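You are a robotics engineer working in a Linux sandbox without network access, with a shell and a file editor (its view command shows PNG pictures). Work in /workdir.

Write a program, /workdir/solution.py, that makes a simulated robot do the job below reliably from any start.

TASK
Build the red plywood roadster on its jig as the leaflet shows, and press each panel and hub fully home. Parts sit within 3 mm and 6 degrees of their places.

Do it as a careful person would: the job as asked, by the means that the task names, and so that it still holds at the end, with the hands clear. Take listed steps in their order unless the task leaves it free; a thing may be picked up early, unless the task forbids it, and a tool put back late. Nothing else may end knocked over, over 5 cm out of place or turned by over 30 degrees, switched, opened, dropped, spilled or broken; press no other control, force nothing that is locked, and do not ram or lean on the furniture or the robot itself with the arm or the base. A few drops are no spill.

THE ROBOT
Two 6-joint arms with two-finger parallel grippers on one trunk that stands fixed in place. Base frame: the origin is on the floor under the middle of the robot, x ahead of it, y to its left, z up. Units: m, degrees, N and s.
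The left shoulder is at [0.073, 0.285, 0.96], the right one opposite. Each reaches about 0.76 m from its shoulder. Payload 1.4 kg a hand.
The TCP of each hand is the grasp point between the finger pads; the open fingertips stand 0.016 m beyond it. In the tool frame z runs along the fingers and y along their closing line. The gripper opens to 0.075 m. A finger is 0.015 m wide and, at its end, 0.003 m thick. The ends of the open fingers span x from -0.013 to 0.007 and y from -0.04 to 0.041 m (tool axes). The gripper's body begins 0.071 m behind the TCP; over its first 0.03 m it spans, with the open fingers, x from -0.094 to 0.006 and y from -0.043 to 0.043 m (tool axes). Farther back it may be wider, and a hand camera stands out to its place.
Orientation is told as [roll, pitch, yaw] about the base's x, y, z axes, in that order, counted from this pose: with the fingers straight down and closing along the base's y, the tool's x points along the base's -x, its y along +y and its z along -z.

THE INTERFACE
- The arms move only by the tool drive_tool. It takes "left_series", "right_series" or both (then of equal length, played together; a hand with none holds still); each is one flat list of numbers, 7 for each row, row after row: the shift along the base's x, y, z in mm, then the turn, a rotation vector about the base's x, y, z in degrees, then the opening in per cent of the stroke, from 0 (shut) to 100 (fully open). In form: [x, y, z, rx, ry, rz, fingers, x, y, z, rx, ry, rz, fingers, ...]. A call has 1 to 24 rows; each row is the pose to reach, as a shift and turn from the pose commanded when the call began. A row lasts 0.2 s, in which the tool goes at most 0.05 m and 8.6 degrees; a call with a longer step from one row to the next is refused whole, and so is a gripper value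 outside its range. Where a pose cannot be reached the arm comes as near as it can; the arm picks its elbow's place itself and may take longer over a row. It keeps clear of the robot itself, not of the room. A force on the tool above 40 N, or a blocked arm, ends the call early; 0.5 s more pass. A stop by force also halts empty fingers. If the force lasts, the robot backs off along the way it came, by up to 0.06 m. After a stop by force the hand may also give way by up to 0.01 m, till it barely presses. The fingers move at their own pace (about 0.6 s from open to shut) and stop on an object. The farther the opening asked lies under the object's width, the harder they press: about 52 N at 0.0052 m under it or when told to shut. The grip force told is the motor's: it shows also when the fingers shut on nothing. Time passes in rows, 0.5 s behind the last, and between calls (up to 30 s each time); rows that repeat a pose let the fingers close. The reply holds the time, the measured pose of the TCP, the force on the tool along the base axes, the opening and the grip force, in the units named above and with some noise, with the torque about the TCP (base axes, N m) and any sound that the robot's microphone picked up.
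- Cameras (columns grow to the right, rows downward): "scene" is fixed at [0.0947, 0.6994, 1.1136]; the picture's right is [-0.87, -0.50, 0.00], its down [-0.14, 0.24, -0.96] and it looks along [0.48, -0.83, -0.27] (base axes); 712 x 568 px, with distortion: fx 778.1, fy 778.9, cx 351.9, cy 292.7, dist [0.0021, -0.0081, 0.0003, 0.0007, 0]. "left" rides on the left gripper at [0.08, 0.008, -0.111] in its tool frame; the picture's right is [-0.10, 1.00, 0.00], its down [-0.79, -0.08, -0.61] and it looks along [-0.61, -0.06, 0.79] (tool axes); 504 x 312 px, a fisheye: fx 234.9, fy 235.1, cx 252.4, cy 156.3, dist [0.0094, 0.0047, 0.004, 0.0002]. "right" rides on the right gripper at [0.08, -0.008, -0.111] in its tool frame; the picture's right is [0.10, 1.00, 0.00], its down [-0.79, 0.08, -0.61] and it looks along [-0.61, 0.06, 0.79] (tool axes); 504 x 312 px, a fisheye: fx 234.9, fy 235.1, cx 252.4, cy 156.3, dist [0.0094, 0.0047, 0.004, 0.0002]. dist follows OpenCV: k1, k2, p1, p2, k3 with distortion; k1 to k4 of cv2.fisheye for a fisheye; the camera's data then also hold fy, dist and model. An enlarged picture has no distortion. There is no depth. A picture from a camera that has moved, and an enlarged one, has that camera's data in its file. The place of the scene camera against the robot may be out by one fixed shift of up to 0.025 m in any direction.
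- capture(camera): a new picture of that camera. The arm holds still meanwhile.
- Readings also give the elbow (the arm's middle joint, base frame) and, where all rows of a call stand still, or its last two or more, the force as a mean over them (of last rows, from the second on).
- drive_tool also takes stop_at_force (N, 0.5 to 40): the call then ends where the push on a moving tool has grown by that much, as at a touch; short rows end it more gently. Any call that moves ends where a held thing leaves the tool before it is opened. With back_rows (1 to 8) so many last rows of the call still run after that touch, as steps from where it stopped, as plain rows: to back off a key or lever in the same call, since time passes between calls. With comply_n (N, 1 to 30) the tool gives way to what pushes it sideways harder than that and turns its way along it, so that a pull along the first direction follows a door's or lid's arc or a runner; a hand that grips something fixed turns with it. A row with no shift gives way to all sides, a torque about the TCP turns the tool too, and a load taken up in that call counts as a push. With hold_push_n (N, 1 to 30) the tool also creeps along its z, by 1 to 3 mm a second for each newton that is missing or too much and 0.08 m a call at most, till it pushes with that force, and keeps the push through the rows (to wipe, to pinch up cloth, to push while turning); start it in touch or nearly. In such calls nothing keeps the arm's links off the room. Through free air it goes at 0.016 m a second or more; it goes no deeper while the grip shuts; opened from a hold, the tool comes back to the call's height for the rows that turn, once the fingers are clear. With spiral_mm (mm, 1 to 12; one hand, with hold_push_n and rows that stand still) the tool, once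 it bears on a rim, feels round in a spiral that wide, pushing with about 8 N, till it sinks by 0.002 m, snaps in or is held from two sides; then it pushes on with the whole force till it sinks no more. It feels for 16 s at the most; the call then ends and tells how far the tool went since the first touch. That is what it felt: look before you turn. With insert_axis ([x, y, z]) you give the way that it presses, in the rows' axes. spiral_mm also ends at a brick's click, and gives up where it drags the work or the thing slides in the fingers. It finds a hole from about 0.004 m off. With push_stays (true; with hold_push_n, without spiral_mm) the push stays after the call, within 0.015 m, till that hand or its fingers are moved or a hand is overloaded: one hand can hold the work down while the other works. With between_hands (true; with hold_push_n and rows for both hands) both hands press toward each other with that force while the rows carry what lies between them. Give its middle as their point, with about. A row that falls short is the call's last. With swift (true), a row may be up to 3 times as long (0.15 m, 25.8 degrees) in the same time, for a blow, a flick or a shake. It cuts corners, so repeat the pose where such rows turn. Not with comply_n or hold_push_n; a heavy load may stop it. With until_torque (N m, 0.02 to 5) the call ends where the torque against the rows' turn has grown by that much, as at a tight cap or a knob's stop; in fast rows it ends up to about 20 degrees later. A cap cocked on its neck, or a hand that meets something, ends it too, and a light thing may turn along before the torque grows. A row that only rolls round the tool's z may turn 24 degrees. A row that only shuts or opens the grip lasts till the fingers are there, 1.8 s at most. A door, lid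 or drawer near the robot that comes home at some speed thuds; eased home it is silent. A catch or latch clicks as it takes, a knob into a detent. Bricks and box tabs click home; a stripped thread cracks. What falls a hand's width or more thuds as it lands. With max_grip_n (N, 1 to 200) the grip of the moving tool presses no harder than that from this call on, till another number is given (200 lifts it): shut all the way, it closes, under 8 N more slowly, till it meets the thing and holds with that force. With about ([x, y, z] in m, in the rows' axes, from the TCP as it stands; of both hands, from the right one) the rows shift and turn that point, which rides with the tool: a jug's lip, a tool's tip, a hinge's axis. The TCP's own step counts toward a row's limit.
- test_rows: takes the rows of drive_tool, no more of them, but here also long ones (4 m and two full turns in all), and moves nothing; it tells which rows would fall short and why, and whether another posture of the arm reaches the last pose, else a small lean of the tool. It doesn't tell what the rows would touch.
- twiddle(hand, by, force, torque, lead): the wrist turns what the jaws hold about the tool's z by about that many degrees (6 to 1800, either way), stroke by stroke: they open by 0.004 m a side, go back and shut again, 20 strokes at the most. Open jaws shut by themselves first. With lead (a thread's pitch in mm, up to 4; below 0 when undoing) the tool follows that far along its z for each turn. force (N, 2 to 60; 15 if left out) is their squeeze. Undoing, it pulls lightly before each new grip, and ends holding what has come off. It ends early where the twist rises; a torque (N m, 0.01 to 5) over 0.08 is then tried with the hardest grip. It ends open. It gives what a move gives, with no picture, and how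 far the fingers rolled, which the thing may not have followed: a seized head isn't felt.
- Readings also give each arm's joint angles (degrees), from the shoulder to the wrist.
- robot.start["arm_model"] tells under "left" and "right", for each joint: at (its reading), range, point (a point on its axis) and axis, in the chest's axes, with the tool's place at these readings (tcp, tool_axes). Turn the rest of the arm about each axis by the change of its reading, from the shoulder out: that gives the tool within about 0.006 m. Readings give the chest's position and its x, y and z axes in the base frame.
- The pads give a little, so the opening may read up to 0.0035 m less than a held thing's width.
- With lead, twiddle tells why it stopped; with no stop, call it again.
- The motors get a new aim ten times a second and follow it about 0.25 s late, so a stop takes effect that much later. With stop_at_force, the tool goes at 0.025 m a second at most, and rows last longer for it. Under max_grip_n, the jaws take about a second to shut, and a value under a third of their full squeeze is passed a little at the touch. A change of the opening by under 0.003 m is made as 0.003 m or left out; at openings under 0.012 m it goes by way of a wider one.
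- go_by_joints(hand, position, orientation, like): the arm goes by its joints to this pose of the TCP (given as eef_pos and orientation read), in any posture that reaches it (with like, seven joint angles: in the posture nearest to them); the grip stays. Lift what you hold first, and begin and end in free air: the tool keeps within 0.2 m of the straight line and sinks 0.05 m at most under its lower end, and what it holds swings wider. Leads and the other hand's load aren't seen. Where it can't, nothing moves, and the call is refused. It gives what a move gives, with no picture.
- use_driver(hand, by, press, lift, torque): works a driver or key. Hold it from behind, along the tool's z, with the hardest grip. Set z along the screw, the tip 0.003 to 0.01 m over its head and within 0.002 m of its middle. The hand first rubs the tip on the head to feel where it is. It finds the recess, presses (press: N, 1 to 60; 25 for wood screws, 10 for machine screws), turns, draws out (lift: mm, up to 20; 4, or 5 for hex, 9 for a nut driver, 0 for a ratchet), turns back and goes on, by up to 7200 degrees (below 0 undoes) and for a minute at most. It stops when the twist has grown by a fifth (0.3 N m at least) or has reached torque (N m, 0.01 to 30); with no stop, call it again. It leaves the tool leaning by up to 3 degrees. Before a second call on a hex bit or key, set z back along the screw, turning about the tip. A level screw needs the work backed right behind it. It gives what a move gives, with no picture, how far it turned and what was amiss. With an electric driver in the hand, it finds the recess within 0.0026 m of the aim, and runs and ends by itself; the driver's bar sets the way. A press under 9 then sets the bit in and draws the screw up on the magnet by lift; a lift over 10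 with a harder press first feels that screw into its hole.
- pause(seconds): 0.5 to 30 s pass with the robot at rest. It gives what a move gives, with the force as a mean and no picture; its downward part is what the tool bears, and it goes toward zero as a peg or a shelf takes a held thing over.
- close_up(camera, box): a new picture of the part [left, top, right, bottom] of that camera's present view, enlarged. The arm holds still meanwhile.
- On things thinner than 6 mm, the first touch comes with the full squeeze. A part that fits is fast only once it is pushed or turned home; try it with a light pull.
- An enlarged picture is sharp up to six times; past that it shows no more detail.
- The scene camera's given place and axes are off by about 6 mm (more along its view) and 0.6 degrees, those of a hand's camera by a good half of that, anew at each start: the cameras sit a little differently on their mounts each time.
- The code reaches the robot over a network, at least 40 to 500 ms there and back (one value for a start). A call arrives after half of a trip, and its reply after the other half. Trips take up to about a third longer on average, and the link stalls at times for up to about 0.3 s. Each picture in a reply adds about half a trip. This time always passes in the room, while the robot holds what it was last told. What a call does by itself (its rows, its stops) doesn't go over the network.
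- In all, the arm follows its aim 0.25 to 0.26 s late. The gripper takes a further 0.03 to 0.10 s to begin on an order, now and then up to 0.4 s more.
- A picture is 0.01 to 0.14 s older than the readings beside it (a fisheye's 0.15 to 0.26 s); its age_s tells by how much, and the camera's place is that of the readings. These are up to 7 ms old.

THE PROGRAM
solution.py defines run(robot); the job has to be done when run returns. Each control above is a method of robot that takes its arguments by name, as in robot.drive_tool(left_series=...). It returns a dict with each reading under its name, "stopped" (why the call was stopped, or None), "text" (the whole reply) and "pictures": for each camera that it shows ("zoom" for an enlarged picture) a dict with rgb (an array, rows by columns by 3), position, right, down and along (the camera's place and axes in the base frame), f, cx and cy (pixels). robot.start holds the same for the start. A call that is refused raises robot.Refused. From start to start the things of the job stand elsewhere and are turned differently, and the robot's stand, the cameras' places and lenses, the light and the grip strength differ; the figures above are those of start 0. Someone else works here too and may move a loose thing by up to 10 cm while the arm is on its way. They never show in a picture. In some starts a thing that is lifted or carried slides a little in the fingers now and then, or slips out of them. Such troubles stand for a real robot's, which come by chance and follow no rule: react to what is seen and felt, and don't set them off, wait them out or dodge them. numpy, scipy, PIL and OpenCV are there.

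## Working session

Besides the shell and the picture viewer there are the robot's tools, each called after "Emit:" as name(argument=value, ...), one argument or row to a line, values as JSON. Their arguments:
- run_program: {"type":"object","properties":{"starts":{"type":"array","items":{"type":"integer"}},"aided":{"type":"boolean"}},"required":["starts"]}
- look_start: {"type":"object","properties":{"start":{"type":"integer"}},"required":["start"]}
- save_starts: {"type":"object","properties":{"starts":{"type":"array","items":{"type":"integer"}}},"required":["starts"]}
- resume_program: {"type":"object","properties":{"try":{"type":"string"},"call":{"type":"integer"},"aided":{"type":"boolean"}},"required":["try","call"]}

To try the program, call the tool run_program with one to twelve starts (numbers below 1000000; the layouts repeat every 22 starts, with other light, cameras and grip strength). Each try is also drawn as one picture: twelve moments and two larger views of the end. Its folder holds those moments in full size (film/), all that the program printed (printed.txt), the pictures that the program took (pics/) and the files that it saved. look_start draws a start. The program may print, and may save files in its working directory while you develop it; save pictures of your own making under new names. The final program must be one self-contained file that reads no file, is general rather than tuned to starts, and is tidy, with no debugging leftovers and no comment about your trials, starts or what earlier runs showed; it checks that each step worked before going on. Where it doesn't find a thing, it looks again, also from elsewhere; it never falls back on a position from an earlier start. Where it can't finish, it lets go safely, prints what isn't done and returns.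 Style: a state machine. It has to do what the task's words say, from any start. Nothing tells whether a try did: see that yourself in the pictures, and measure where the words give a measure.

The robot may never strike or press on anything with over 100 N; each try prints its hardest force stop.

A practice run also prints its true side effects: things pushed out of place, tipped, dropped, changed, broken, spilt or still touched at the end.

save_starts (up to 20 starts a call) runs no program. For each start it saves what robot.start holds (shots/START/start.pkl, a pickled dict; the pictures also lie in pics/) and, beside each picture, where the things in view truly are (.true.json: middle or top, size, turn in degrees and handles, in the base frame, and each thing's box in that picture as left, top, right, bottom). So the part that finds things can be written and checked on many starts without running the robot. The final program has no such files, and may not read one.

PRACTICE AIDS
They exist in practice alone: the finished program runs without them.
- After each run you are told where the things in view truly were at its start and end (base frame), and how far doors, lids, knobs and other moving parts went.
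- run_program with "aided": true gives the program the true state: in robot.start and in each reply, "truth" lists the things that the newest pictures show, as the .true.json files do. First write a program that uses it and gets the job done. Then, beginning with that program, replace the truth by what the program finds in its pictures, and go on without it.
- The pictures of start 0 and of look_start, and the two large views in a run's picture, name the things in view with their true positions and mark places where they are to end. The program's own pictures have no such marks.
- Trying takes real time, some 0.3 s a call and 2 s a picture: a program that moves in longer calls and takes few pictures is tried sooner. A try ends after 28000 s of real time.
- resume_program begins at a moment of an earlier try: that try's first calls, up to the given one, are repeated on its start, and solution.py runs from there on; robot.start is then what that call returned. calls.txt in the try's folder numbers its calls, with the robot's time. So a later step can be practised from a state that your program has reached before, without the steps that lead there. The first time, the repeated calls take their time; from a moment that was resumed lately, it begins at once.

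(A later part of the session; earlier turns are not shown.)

```bash
cd /workdir && wc src/* && ls dev runs | head -100
```

```text
   91   373  2741 src/10_geometry.py
  248  1442 12155 src/20_solids.py
  132   958  6970 src/30_models.py
  208  1375 11482 src/40_vision.py
   73   543  4223 src/45_search.py
   91   453  4108 src/50_world.py
   81   548  3928 src/55_kinematics.py
  242  1326 12596 src/60_arm.py
  232  1565 12001 src/70_planner.py
  118   709  6085 src/80_cell.py
  296  1306 13149 src/90_job.py
 1812 10598 89438 total
dev:
P.json
a3.py
a7.py
ba.py
base0.py
base1.py
d1.py
d2.py
d3.py
d4.py
d5.py
d6.py
d7.py
d8.py
d9.py
e1.py
e10.py
e11.py
e12.py
e13.py
e14.py
e15.py
e2.py
e3.py
e4.py
e5.py
e6.py
e7.py
e8.py
e9.py
ed.py
f1.py
f2.py
f3.py
f4.py
f5.py
f6.py
fake.py
g1.py
ident.py
k0.py
k1.py
kin.py
layouts.pkl
lib.py
mont.py
mounts.pkl
mv.py
p1.py
p2.py
pm.py
s1.py
s2.py
s3.py
t1.py
t2.py
t3.py
t4.py
tools.py
wrap.py

runs:
002_start1
003_start0
004_start0
005_start0
006_start0
007_start0
008_start0
009_start15
010_start15
011_start0
011_start10
011_start14
011_start3
011_start5
011_start9
012_start0
013_start0
013_start1
014_start0
014_start3
015_start3
016_start3
017_start3
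018_start3
019_start3
020_start3
021_start3
022_start3
023_start0
023_start1
023_start11
023_start3
024_start3
025_start3
026_start3
```

```bash
cd /workdir && cat src/10_geometry* src/20_solids* src/30_models*
```

```text
"""Builds the red plywood roadster on its jig.

Lengths are in mm, angles in degrees, poses are 4 x 4 matrices in the base frame.

Every part is known as a cut-out of plywood. The hand cameras match these shapes against their pictures, which tells
where a hand truly is, how a part lies in the fingers and whether it has gone home. The arms are steered on that.
"""
import itertools

import cv2
import numpy as np
from scipy.spatial.transform import Rotation

# ---------------------------------------------------------------------------------------------------------- geometry

X, Y, Z = np.eye(3)
ROW_TIME = 0.2


def turn(vector):
    """The pose that turns by a rotation vector."""
    pose = np.eye(4)
    pose[:3, :3] = cv2.Rodrigues(np.radians(np.asarray(vector, float)))[0]
    return pose


def shift(x, y=None, z=None):
    pose = np.eye(4)
    pose[:3, 3] = x if y is None else (x, y, z)
    return pose


def frame(u, v, origin=(0, 0, 0)):
    """The pose whose first two axes are u and v."""
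    pose = shift(origin)
    pose[:3, :3] = np.array([u, v, np.cross(u, v)], float).T
    return pose


def inverse(pose):
    result = np.eye(4)
    result[:3, :3] = pose[:3, :3].T
    result[:3, 3] = -pose[:3, :3].T @ pose[:3, 3]
    return result


def apply(pose, points):
    return np.asarray(points, float) @ pose[:3, :3].T + pose[:3, 3]


def twist(motion, pivot):
    """The pose that turns by motion[3:] about the pivot and shifts it by motion[:3]."""
    return shift(pivot + motion[:3]) @ turn(motion[3:]) @ shift(-pivot)


def difference(to, start):
    """Shift and rotation vector that take one pose to another."""
    rotation = Rotation.from_matrix(to[:3, :3] @ start[:3, :3].T)
    return np.r_[to[:3, 3] - start[:3, 3], rotation.as_rotvec(degrees=True)]


def moved(pose, motion):
    return twist(np.asarray(motion, float), pose[:3, 3]) @ pose


def line(start, goal, speed):
    """The poses on the straight way to a goal, one for each row of a move at a speed."""
    step = difference(goal, start)
    count = int(max(norm(step[:3]), 3 * norm(step[3:])) / (speed * ROW_TIME)) + 2
    return [moved(start, step * (k + 1) / count) for k in range(count)]


def norm(vectors):
    return np.linalg.norm(vectors, axis=-1)


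def unit(vectors):
    return vectors / np.maximum(norm(vectors), 1e-12)[..., None]


def heading(vector):
    return np.degrees(np.arctan2(vector[1], vector[0]))


def spread(shifts, turns, axes=None):
    """Covariance of a motion, from standard deviations along and about the axes of a pose."""
    deviations = np.r_[np.ones(3) * shifts, np.ones(3) * turns]
    basis = np.kron(np.eye(2), np.eye(3) if axes is None else axes[:3, :3])
    return basis @ np.diag(deviations ** 2) @ basis.T


# ------------------------------------------------------------------------------------------------------------ solids

(NOTHING, TABLE, PALE, BURNT, BEECH, RED, BLACK, WHITE, YELLOW, ORANGE, LEATHER, METAL, HAND) = range(13)
COLOURS = np.array([(0, 0, 0), (62, 155, 160), (228, 208, 160), (112, 72, 42), (172, 128, 80), (178, 52, 42),
                    (66, 58, 58), (232, 230, 220), (235, 195, 55), (225, 130, 45), (112, 66, 54), (190, 190, 190),
                    (66, 66, 66)], float)


def arc(u, v, radius, start, end, count):
    angles = np.radians(np.linspace(start, end, count))
    return list(zip(u + radius * np.cos(angles), v + radius * np.sin(angles)))


def circle(u, v, radius, count=24):
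    return arc(u, v, radius, 0, 360, count + 1)[:-1]


def rectangle(u0, u1, v0, v1):
    return [(u0, v0), (u1, v0), (u1, v1), (u0, v1)]


def mirrored(half):
    """An outline from its right half, given from the bottom up."""
    return list(half) + [(-u, v) for u, v in half[::-1] if u]


def wound(points, sense):
    ring = np.array(points, float)
    after = np.roll(ring, -1, axis=0)
    area = np.sum(ring[:, 0] * after[:, 1] - ring[:, 1] * after[:, 0])
    return ring if area * sense > 0 else ring[::-1]


class Slab:
    """A flat cut-out: an outline with holes in the u-v plane of its frame, and prints on both faces."""

    def __init__(self, outline, holes=(), prints=(), thickness=6.0, face=PALE, rim=BURNT, pose=None, sharp=True):
        self.pose = np.eye(4) if pose is None else pose
        self.half, self.face, self.rim, self.sharp = thickness / 2, face, rim, sharp
        self.rings = [wound(outline, 1)] + [wound(hole, -1) for hole in holes]
        self.prints = [(wound(ring, 1), colour) for ring, colour in prints]
        self.starts = np.vstack(self.rings)
        self.runs = np.vstack([np.roll(ring, -1, axis=0) - ring for ring in self.rings])
        self.normals = unit(self.runs[:, ::-1] * (1, -1))
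        self.low = np.r_[self.starts.min(0), -self.half]
        self.high = np.r_[self.starts.max(0), self.half]
        self.scale = min(20.0, 1000 / np.sqrt(np.prod((self.high - self.low)[:2])))
        self.map = self.painted()

    def painted(self):
        width, height = ((self.high - self.low)[:2] * self.scale).astype(int) + 2
        picture = np.zeros((height, width), np.uint8)
        layers = [(self.rings[0], self.face)] + self.prints + [(ring, NOTHING) for ring in self.rings[1:]]
        for ring, colour in layers:
            corners = np.round((ring - self.low[:2]) * self.scale * 16).astype(np.int32)
            cv2.fillPoly(picture, [corners], int(colour), shift=4)
        return picture

    def colour_at(self, points):
        cells = np.round((points - self.low[:2]) * self.scale).astype(int)
        inside = (cells >= 0).all(1) & (cells < self.map.shape[::-1]).all(1)
        colours = np.zeros(len(points), np.uint8)
        colours[inside] = self.map[cells[inside, 1], cells[inside, 0]]
        return colours

    def hit(self, origin, rays, limit):
        """Which rays meet the slab nearer than their limit, with depth, colour and normal there."""
        rays = np.where(np.abs(rays) < 1e-9, 1e-9, rays)
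        first, second = (self.low - origin) / rays, (self.high - origin) / rays
        enter, leave = np.minimum(first, second).max(1), np.maximum(first, second).min(1)
        chosen = np.flatnonzero((enter <= leave) & (leave > 0) & (enter < limit))
        rays = rays[chosen]
        depth, colour, normal = np.full(len(chosen), np.inf), np.zeros(len(chosen), np.uint8), np.zeros_like(rays)
        if len(chosen) and abs(origin[2]) > self.half:
            reach = (np.sign(origin[2]) * self.half - origin[2]) / rays[:, 2]
            colour = self.colour_at(origin[:2] + reach[:, None] * rays[:, :2])
            depth[colour > 0] = reach[colour > 0]
            normal[:, 2] = np.sign(origin[2])
        rest = np.flatnonzero(colour == 0)
        facing = np.flatnonzero(np.sum((origin[:2] - self.starts) * self.normals, 1) > 0)
        if len(rest) and len(facing):
            to, run, ray = self.starts[facing] - origin[:2], self.runs[facing], rays[rest, None]
            cross = ray[..., 0] * run[:, 1] - ray[..., 1] * run[:, 0] + 1e-12
            reach = (to[:, 0] * run[:, 1] - to[:, 1] * run[:, 0]) / cross
            along = (to[:, 0] * ray[..., 1] - to[:, 1] * ray[..., 0]) / cross
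            missed = (along < 0) | (along > 1) | (reach <= 0) | (np.abs(origin[2] + reach * ray[..., 2]) > self.half)
            reach[missed] = np.inf
            depth[rest], colour[rest] = reach.min(1), self.rim
            normal[rest] = np.c_[self.normals[facing[reach.argmin(1)]], np.zeros(len(rest))]
        nearer = depth < limit[chosen]
        return chosen[nearer], depth[nearer], colour[nearer], normal[nearer]

    def lines(self):
        """The edges that can show in a picture, as pairs of points in the frame of the body."""
        pairs = []
        for ring in self.rings + [ring for ring, _ in self.prints]:
            for w in (-self.half, self.half):
                corners = np.c_[ring, np.full(len(ring), w)]
                pairs += zip(corners, np.roll(corners, -1, axis=0))
        for ring in self.rings:
            runs = unit(np.roll(ring, -1, axis=0) - ring)
            for corner in ring[np.sum(runs * np.roll(runs, 1, axis=0), 1) < 0.87]:
                pairs.append((np.r_[corner, -self.half], np.r_[corner, self.half]))
        return apply(self.pose, pairs)

    def distance(self, points, within):
        """How far the nearest of some points, in the frame of the body, lies outside the slab, up to a limit."""
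        points = apply(inverse(self.pose), points)
        points = points[np.maximum(self.low - points, points - self.high).max(1) < max(within, 0)]
        if not len(points):
            return within
        to = points[:, None, :2] - self.starts
        share = np.clip(np.sum(to * self.runs, 2) / np.sum(self.runs ** 2, 1), 0, 1)
        across = norm(to - share[..., None] * self.runs).min(1)
        across[self.colour_at(points[:, :2]) > 0] *= -1
        above = np.abs(points[:, 2]) - self.half
        outside = np.hypot(np.maximum(across, 0), np.maximum(above, 0))
        return min(within, (outside + np.minimum(np.maximum(across, above), 0)).min())


class Taper:
    """A solid between two level rectangles, each given as x0, x1, y0, y1, z."""

    def __init__(self, first, second, colour, sharp=False):
        self.pose, self.face, self.sharp = np.eye(4), colour, sharp
        self.corners = np.array([[(u, v, level[4]) for u, v in rectangle(*level[:4])] for level in (first, second)])
        lower, upper = self.corners
        faces = [lower, upper] + [np.array([lower[k - 1], lower[k], upper[k], upper[k - 1]]) for k in range(4)]
        normals = unit(np.array([np.cross(face[2] - face[0], face[3] - face[1]) for face in faces], float))
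        middles = np.mean(faces, 1)
        self.normals = normals * np.sign(np.sum(normals * (middles - middles.mean(0)), 1))[:, None]
        self.heights = np.sum(self.normals * middles, 1)

    def hit(self, origin, rays, limit):
        rate = rays @ self.normals.T + 1e-12
        reach = (self.heights - self.normals @ origin) / rate
        enter = np.where(rate < 0, reach, -np.inf)
        depth = enter.max(1)
        chosen = np.flatnonzero((depth <= np.where(rate > 0, reach, np.inf).min(1)) & (depth > 0) & (depth < limit))
        return chosen, depth[chosen], self.face, self.normals[enter[chosen].argmax(1)]

    def lines(self):
        lower, upper = self.corners
        return np.array([(ring[k - 1], ring[k]) for ring in (lower, upper) for k in range(4)] + list(zip(lower, upper)))

    def distance(self, points, within):
        return min(within, (points @ self.normals.T - self.heights).max(1).min())


def block(x0, x1, y0, y1, z0, z1, colour):
    return Taper((x0, x1, y0, y1, z0), (x0, x1, y0, y1, z1), colour)


class Shape:
    """Slabs joined rigidly, with points along their edges."""

    def __init__(self, *slabs):
        self.slabs = slabs
        points, tangents, sharp, probes = [], [], [], []
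        for slab in slabs:
            for start, end in slab.lines():
                probes.append(np.linspace(start, end, 2 + int(norm(end - start) / 4)))
                count = max(1, int(norm(end - start) / (1.0 if slab.sharp else 3.0)))
                points.append(start + (np.arange(count)[:, None] + 0.5) / count * (end - start))
                tangents += [unit(end - start)] * count
                sharp += [slab.sharp] * count
        order = np.random.default_rng(0).permutation(len(sharp))
        self.points, self.tangents = np.vstack(points)[order], np.array(tangents)[order]
        self.sharp, probes = np.array(sharp)[order], np.vstack(probes)
        self.probes = probes[np.unique(probes // 2, axis=0, return_index=True)[1]]
        self.middle = (self.points.min(0) + self.points.max(0)) / 2
        self.radius, self.extent = norm(self.points - self.middle).max() + 1, self.points.max(0) - self.middle


class Body:
    """A shape at a pose, which is counted from its carrier if it has one."""

    def __init__(self, name, shape, local=None, carrier=None):
        self.name, self.shape, self.carrier = name, shape, carrier
        self.local = np.eye(4) if local is None else local

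    @property
    def pose(self):
        return self.local if self.carrier is None else self.carrier.pose @ self.local

    @pose.setter
    def pose(self, pose):
        self.local = pose if self.carrier is None else inverse(self.carrier.pose) @ pose

    @property
    def middle(self):
        return apply(self.pose, self.shape.middle)

    def attach(self, carrier):
        pose = self.pose
        self.carrier = carrier
        self.pose = pose

    def effect(self, pivot):
        """How an error along and about the body's own axes moves it, as a motion about the pivot."""
        axes, lever = self.pose[:3, :3], pivot - self.pose[:3, 3]
        return np.block([[axes, np.radians(np.cross(axes.T, lever).T)], [0 * axes, axes]])

    def correct(self, error):
        self.local = self.local @ shift(error[:3]) @ turn(error[3:])

    @property
    def probes(self):
        return apply(self.pose, self.shape.probes)

    def distance(self, points, within):
        """How far the nearest of the points lies outside the body, up to a limit."""
        local = apply(inverse(self.pose), points)
        local = local[(np.abs(local - self.shape.middle) < self.shape.extent + within).all(1)]
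        return min(slab.distance(local, within) for slab in self.shape.slabs) if len(local) else within


def clearance(bodies, others, within=10.0):
    """The least gap between two groups of bodies, up to a limit."""
    for other in others:
        near = [body for body in bodies
                if norm(body.middle - other.middle) < body.shape.radius + other.shape.radius + within]
        if near and within > 0:
            within = other.distance(np.vstack([body.probes for body in near]), within)
            within = min(body.distance(other.probes, within) for body in near) if other.name != "table" else within
    return within


def cast(bodies, origin, rays):
    """Depth, material, normal and body number of the first thing on each ray."""
    depth, colour = np.full(len(rays), np.inf), np.zeros(len(rays), np.uint8)
    normal, owner = np.zeros_like(rays), np.full(len(rays), -1)
    for number, body in enumerate(bodies):
        to = body.middle - origin
        near = np.flatnonzero(norm(np.cross(rays, to)) < body.shape.radius)
        for slab in body.shape.slabs if len(near) else ():
            pose = body.pose @ slab.pose
            hit, reach, material, facing = slab.hit(apply(inverse(pose), origin), rays[near] @ pose[:3, :3],
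                                                    depth[near])
            hit = near[hit]
            depth[hit], colour[hit], normal[hit], owner[hit] = reach, material, facing @ pose[:3, :3].T, number
    return depth, colour, normal, owner


def shaded(colour, normal):
    return COLOURS[colour] * (0.66 + 0.34 * normal[:, 2:])


# ------------------------------------------------------------------------------------------- the kit and the workplace
# The car's frame has x from nose to tail and its origin in the middle of the floor's top face. A part's own frame is
# parallel to it when the part is in place.

TABLE_HEIGHT, FLOOR_HEIGHT, POCKET_HEIGHT, STAND_HEIGHT = 740.0, 26.0, 7.0, 14.0
ACROSS, ALONG = frame(Y, Z), frame(X, Z)
AXLES, TRACK, AXLE_HEIGHT, STUB_END = (-70, 70), 33, 8, 59.5
RADIATOR_X, FRONT_WALL_X, WINDSCREEN_X, REAR_WALL_X, TAILBOARD_X = STATIONS = (-103, -36, -14, 46, 103)


def slot(u, edge, bottom, edge_beyond=None):
    """The corners of a chamfered slot that opens at an edge, counter-clockwise round the panel."""
    sign = np.sign(edge - bottom)
    beyond = edge if edge_beyond is None else edge_beyond
    return [(u + sign * 4.8, edge), (u + sign * 3.2, edge - sign * 1.6), (u + sign * 3.2, bottom),
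            (u - sign * 3.2, bottom), (u - sign * 3.2, beyond - sign * 1.6), (u - sign * 4.8, beyond)]


def lengthwise(half):
    """An outline that is symmetric about u, from (half width, u) pairs."""
    return [(u, v) for v, u in mirrored(half)]


def mortise(u, half_width):
    return rectangle(u - 3.27, u + 3.27, -half_width - 0.27, half_width + 0.27)


def chassis_shape():
    floor = arc(109, 31, 5, 0, 90, 4) + arc(-109, 31, 5, 90, 180, 4)
    axle = mirrored([(44, 0), (44, 3), (57.9, 3), (STUB_END, 4.6), (STUB_END, 11.4), (57.9, 13), (44, 13), (44, 20)]
                    + slot(TRACK, 20, 11))
    bumper = lengthwise([(38, -114), (42.5, -113), (42.5, -118.4), (14, -125.2)])
    low = -FLOOR_HEIGHT
    return Shape(Slab(floor + [(-u, -v) for u, v in floor], [mortise(x, 8) for x in STATIONS], pose=shift(0, 0, -3)),
                 *[Slab(axle, pose=shift(x, 0, 0) @ ACROSS) for x in AXLES],
                 Slab(bumper, face=BLACK, pose=shift(0, 0, -3)),
                 block(10.3, 31.6, -26.6, 26.6, 0, 12, LEATHER), block(31.6, 37.8, -26.6, 26.6, 0, 27.2, LEATHER),
                 block(-108, 108, -30, 30, low, -6, BEECH), block(-132.8, -125, -14, 14, low, -2, BEECH),
                 block(116, 124, -14, 14, low, -2, BEECH), block(-134, 146, -20, 20, low, low + 5, BEECH),
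                 block(-21.8, 21.8, 36.8, 42, low, -2, BEECH), block(-21.8, 21.8, -42, -36.8, low, -2, BEECH))


def side_shape():
    door = [(15.2 + 17.2 * u, 36 - 8.3 * v) for u, v in arc(0, 0, 1, 0, 180, 9)]
    outline = ([(-113, 0)] + slot(AXLES[0], 0, 11) + slot(AXLES[1], 0, 11)
               + [(119, 0), (125.5, 10), (126.8, 19), (123.5, 28.4), (119.8, 32.2), (112.2, 36)]
               + slot(TAILBOARD_X, 36, 22) + slot(REAR_WALL_X, 36, 22) + door + [(-4, 40)] + slot(WINDSCREEN_X, 40, 22)
               + [(-21.6, 40), (-24.6, 36)] + slot(FRONT_WALL_X, 36, 22) + slot(RADIATOR_X, 36, 22) + [(-113, 36)])
    return Shape(Slab(outline, prints=[(circle(14, 17, 7.5), WHITE)], face=RED, pose=ALONG))


FEET = [(6.4, -5), (8, -3.4), (8, 0)] + slot(TRACK, 0, 22, 8) + [(43, 8), (43, 34)]


def cross_shape(tab, holes=(), prints=(), face=PALE):
    outline = mirrored(FEET + [(40, 37), (30, 38), (27, 44), (tab, 44), (tab, 50.4), (tab - 1.6, 52)])
    return Shape(Slab(outline, holes, prints, face=face, pose=ACROSS))


def lamps(radius, colour):
    return [(circle(u, 30, radius, 16), colour) for u in (-TRACK, TRACK)]


def windscreen_shape():
    outline = mirrored(FEET + [(39, 39), (33.2, 74.5), (31, 79), (26.7, 82), (0, 84)])
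    return Shape(Slab(outline, [mirrored([(28, 52), (25, 74), (0, 76)])], pose=ACROSS))


def wheel_shape():
    holes = [circle(0, 0, 6.2)] + [circle(u, v, 3.8, 16) for u, v in circle(0, 0, 18.2, 6)]
    ring = [(circle(0, 0, 24.65, 48), WHITE), (circle(0, 0, 23.5, 48), BLACK)]
    return Shape(Slab(circle(0, 0, 28, 48), holes, ring, face=BLACK, pose=ALONG))


SHAPES = {
    "chassis": chassis_shape(),
    "side": side_shape(),
    "wall": cross_shape(15, holes=[circle(0, 22, 8)]),
    "radiator": cross_shape(10, face=BLACK, prints=lamps(5.3, YELLOW) + [
        (rectangle(u - 0.85, u + 0.85, 6, 38), METAL) for u in range(-18, 19, 6)]),
    "tailboard": cross_shape(6, face=RED, prints=lamps(4, ORANGE) + [(rectangle(-16, 16, 14, 26), WHITE)]),
    "windscreen": windscreen_shape(),
    "engine cover": Shape(Slab(lengthwise([(22.3, -44.5), (24.3, -42.5), (28, -10.5), (28, 42.5), (26, 44.5)]),
                               [mortise(-33.5, 10), mortise(33.5, 15)], [(rectangle(-27.5, 27.5, -5, 5), WHITE)],
                               face=RED)),
    "rear deck": Shape(Slab(lengthwise([(26, -40), (28, -38), (28, 16), (18, 38), (0, 40)]),
                            [mortise(-30, 15), mortise(27, 6)],
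                            [(circle(-2, 0, 17, 32), BLACK), (circle(-2, 0, 9), RED)], face=RED)),
    "wheel": wheel_shape(),
    "hub": Shape(Slab(circle(0, 0, 13, 32), [rectangle(-3.2, 3.2, -5.2, 5.2)], pose=ALONG)),
    "side rack": Shape(block(-35, 35, -130, 130, 0, 18, BEECH)),
    "panel rack": Shape(block(-52, 52, -105, 105, 0, 17.7, BEECH)),
    "wheel rack": Shape(block(-56, 56, -110, 110, 0, 15.7, BEECH)),
    "stand": Shape(block(-32, 32, -19, 19, 0, STAND_HEIGHT, BEECH)),
    "table": Shape(block(150, 1100, -800, 800, TABLE_HEIGHT - 30, TABLE_HEIGHT, TABLE)),
}


def pocket(kind, x, y, z, yaw=0):
    return kind, shift(x, y, POCKET_HEIGHT + z) @ turn(yaw * Z)


POCKETS = {
    "side rack": [pocket("side", x, 7, 0, -90) for x in (-21, 21)],
    "panel rack": [pocket("radiator", -38, 50, 5), pocket("tailboard", -38, -50, 5), pocket("wall", 0, 50, 5),
                   pocket("wall", 0, -50, 5), pocket("windscreen", 39, 0, 5)],
    "wheel rack": [pocket("wheel", x, y, 28, 90) for x in (0, 42) for y in (-45, 45)]
                  + [pocket("hub", -42, y, 13, 90) for y in (-90, -30, 30, 90)],
}


def finger_shape(sign):
    levels = [(-4, 5.5, 0, 1.7, 16), (-7, 7, 0, 1.75, 14.5), (-28, 8.1, 0, 6.4, -13.9), (-37, 8.3, 0.8, 10.5, -24),
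              (-57, 8.6, 1.7, 15.4, -36), (-94, 9, 3, 22.7, -54), (-94, 9, 3, 22.7, -62)]
    back = [(-11, -9, 1.9, 2.3, 10), (-48, -37, 3.5, 9, -24), (-90, -80, 4, 16, -45)]
    pieces = []
    for rectangles, sharp in ((levels, True), (back, False)):
        rectangles = [(x0, x1, sign * y0, sign * y1, z) for x0, x1, y0, y1, z in rectangles]
        pieces += [Taper(first, second, HAND, sharp) for first, second in zip(rectangles, rectangles[1:])]
    return Shape(*pieces)


SHAPES.update({
    "finger": finger_shape(1),
    "thumb": finger_shape(-1),
    "palm": Shape(block(-94, 9, -44, 44, -101, -61, HAND), block(-74, -14, -30, 30, -200, -101, HAND)),
    "forearm": Shape(block(-40, 275, -42, 42, 15, 100, HAND)),
    "wrist": Shape(block(-35, 110, -45, 45, -40, 75, HAND)),
    "mount": Shape(block(-14, 80, -8, 8, -126, -114, HAND),
                   Slab(rectangle(-11.5, 11.5, -11.5, 11.5), thickness=23, face=HAND, rim=HAND, sharp=False,
                        pose=shift(87, 0, -120) @ turn(-37.6 * Y))),
})
```

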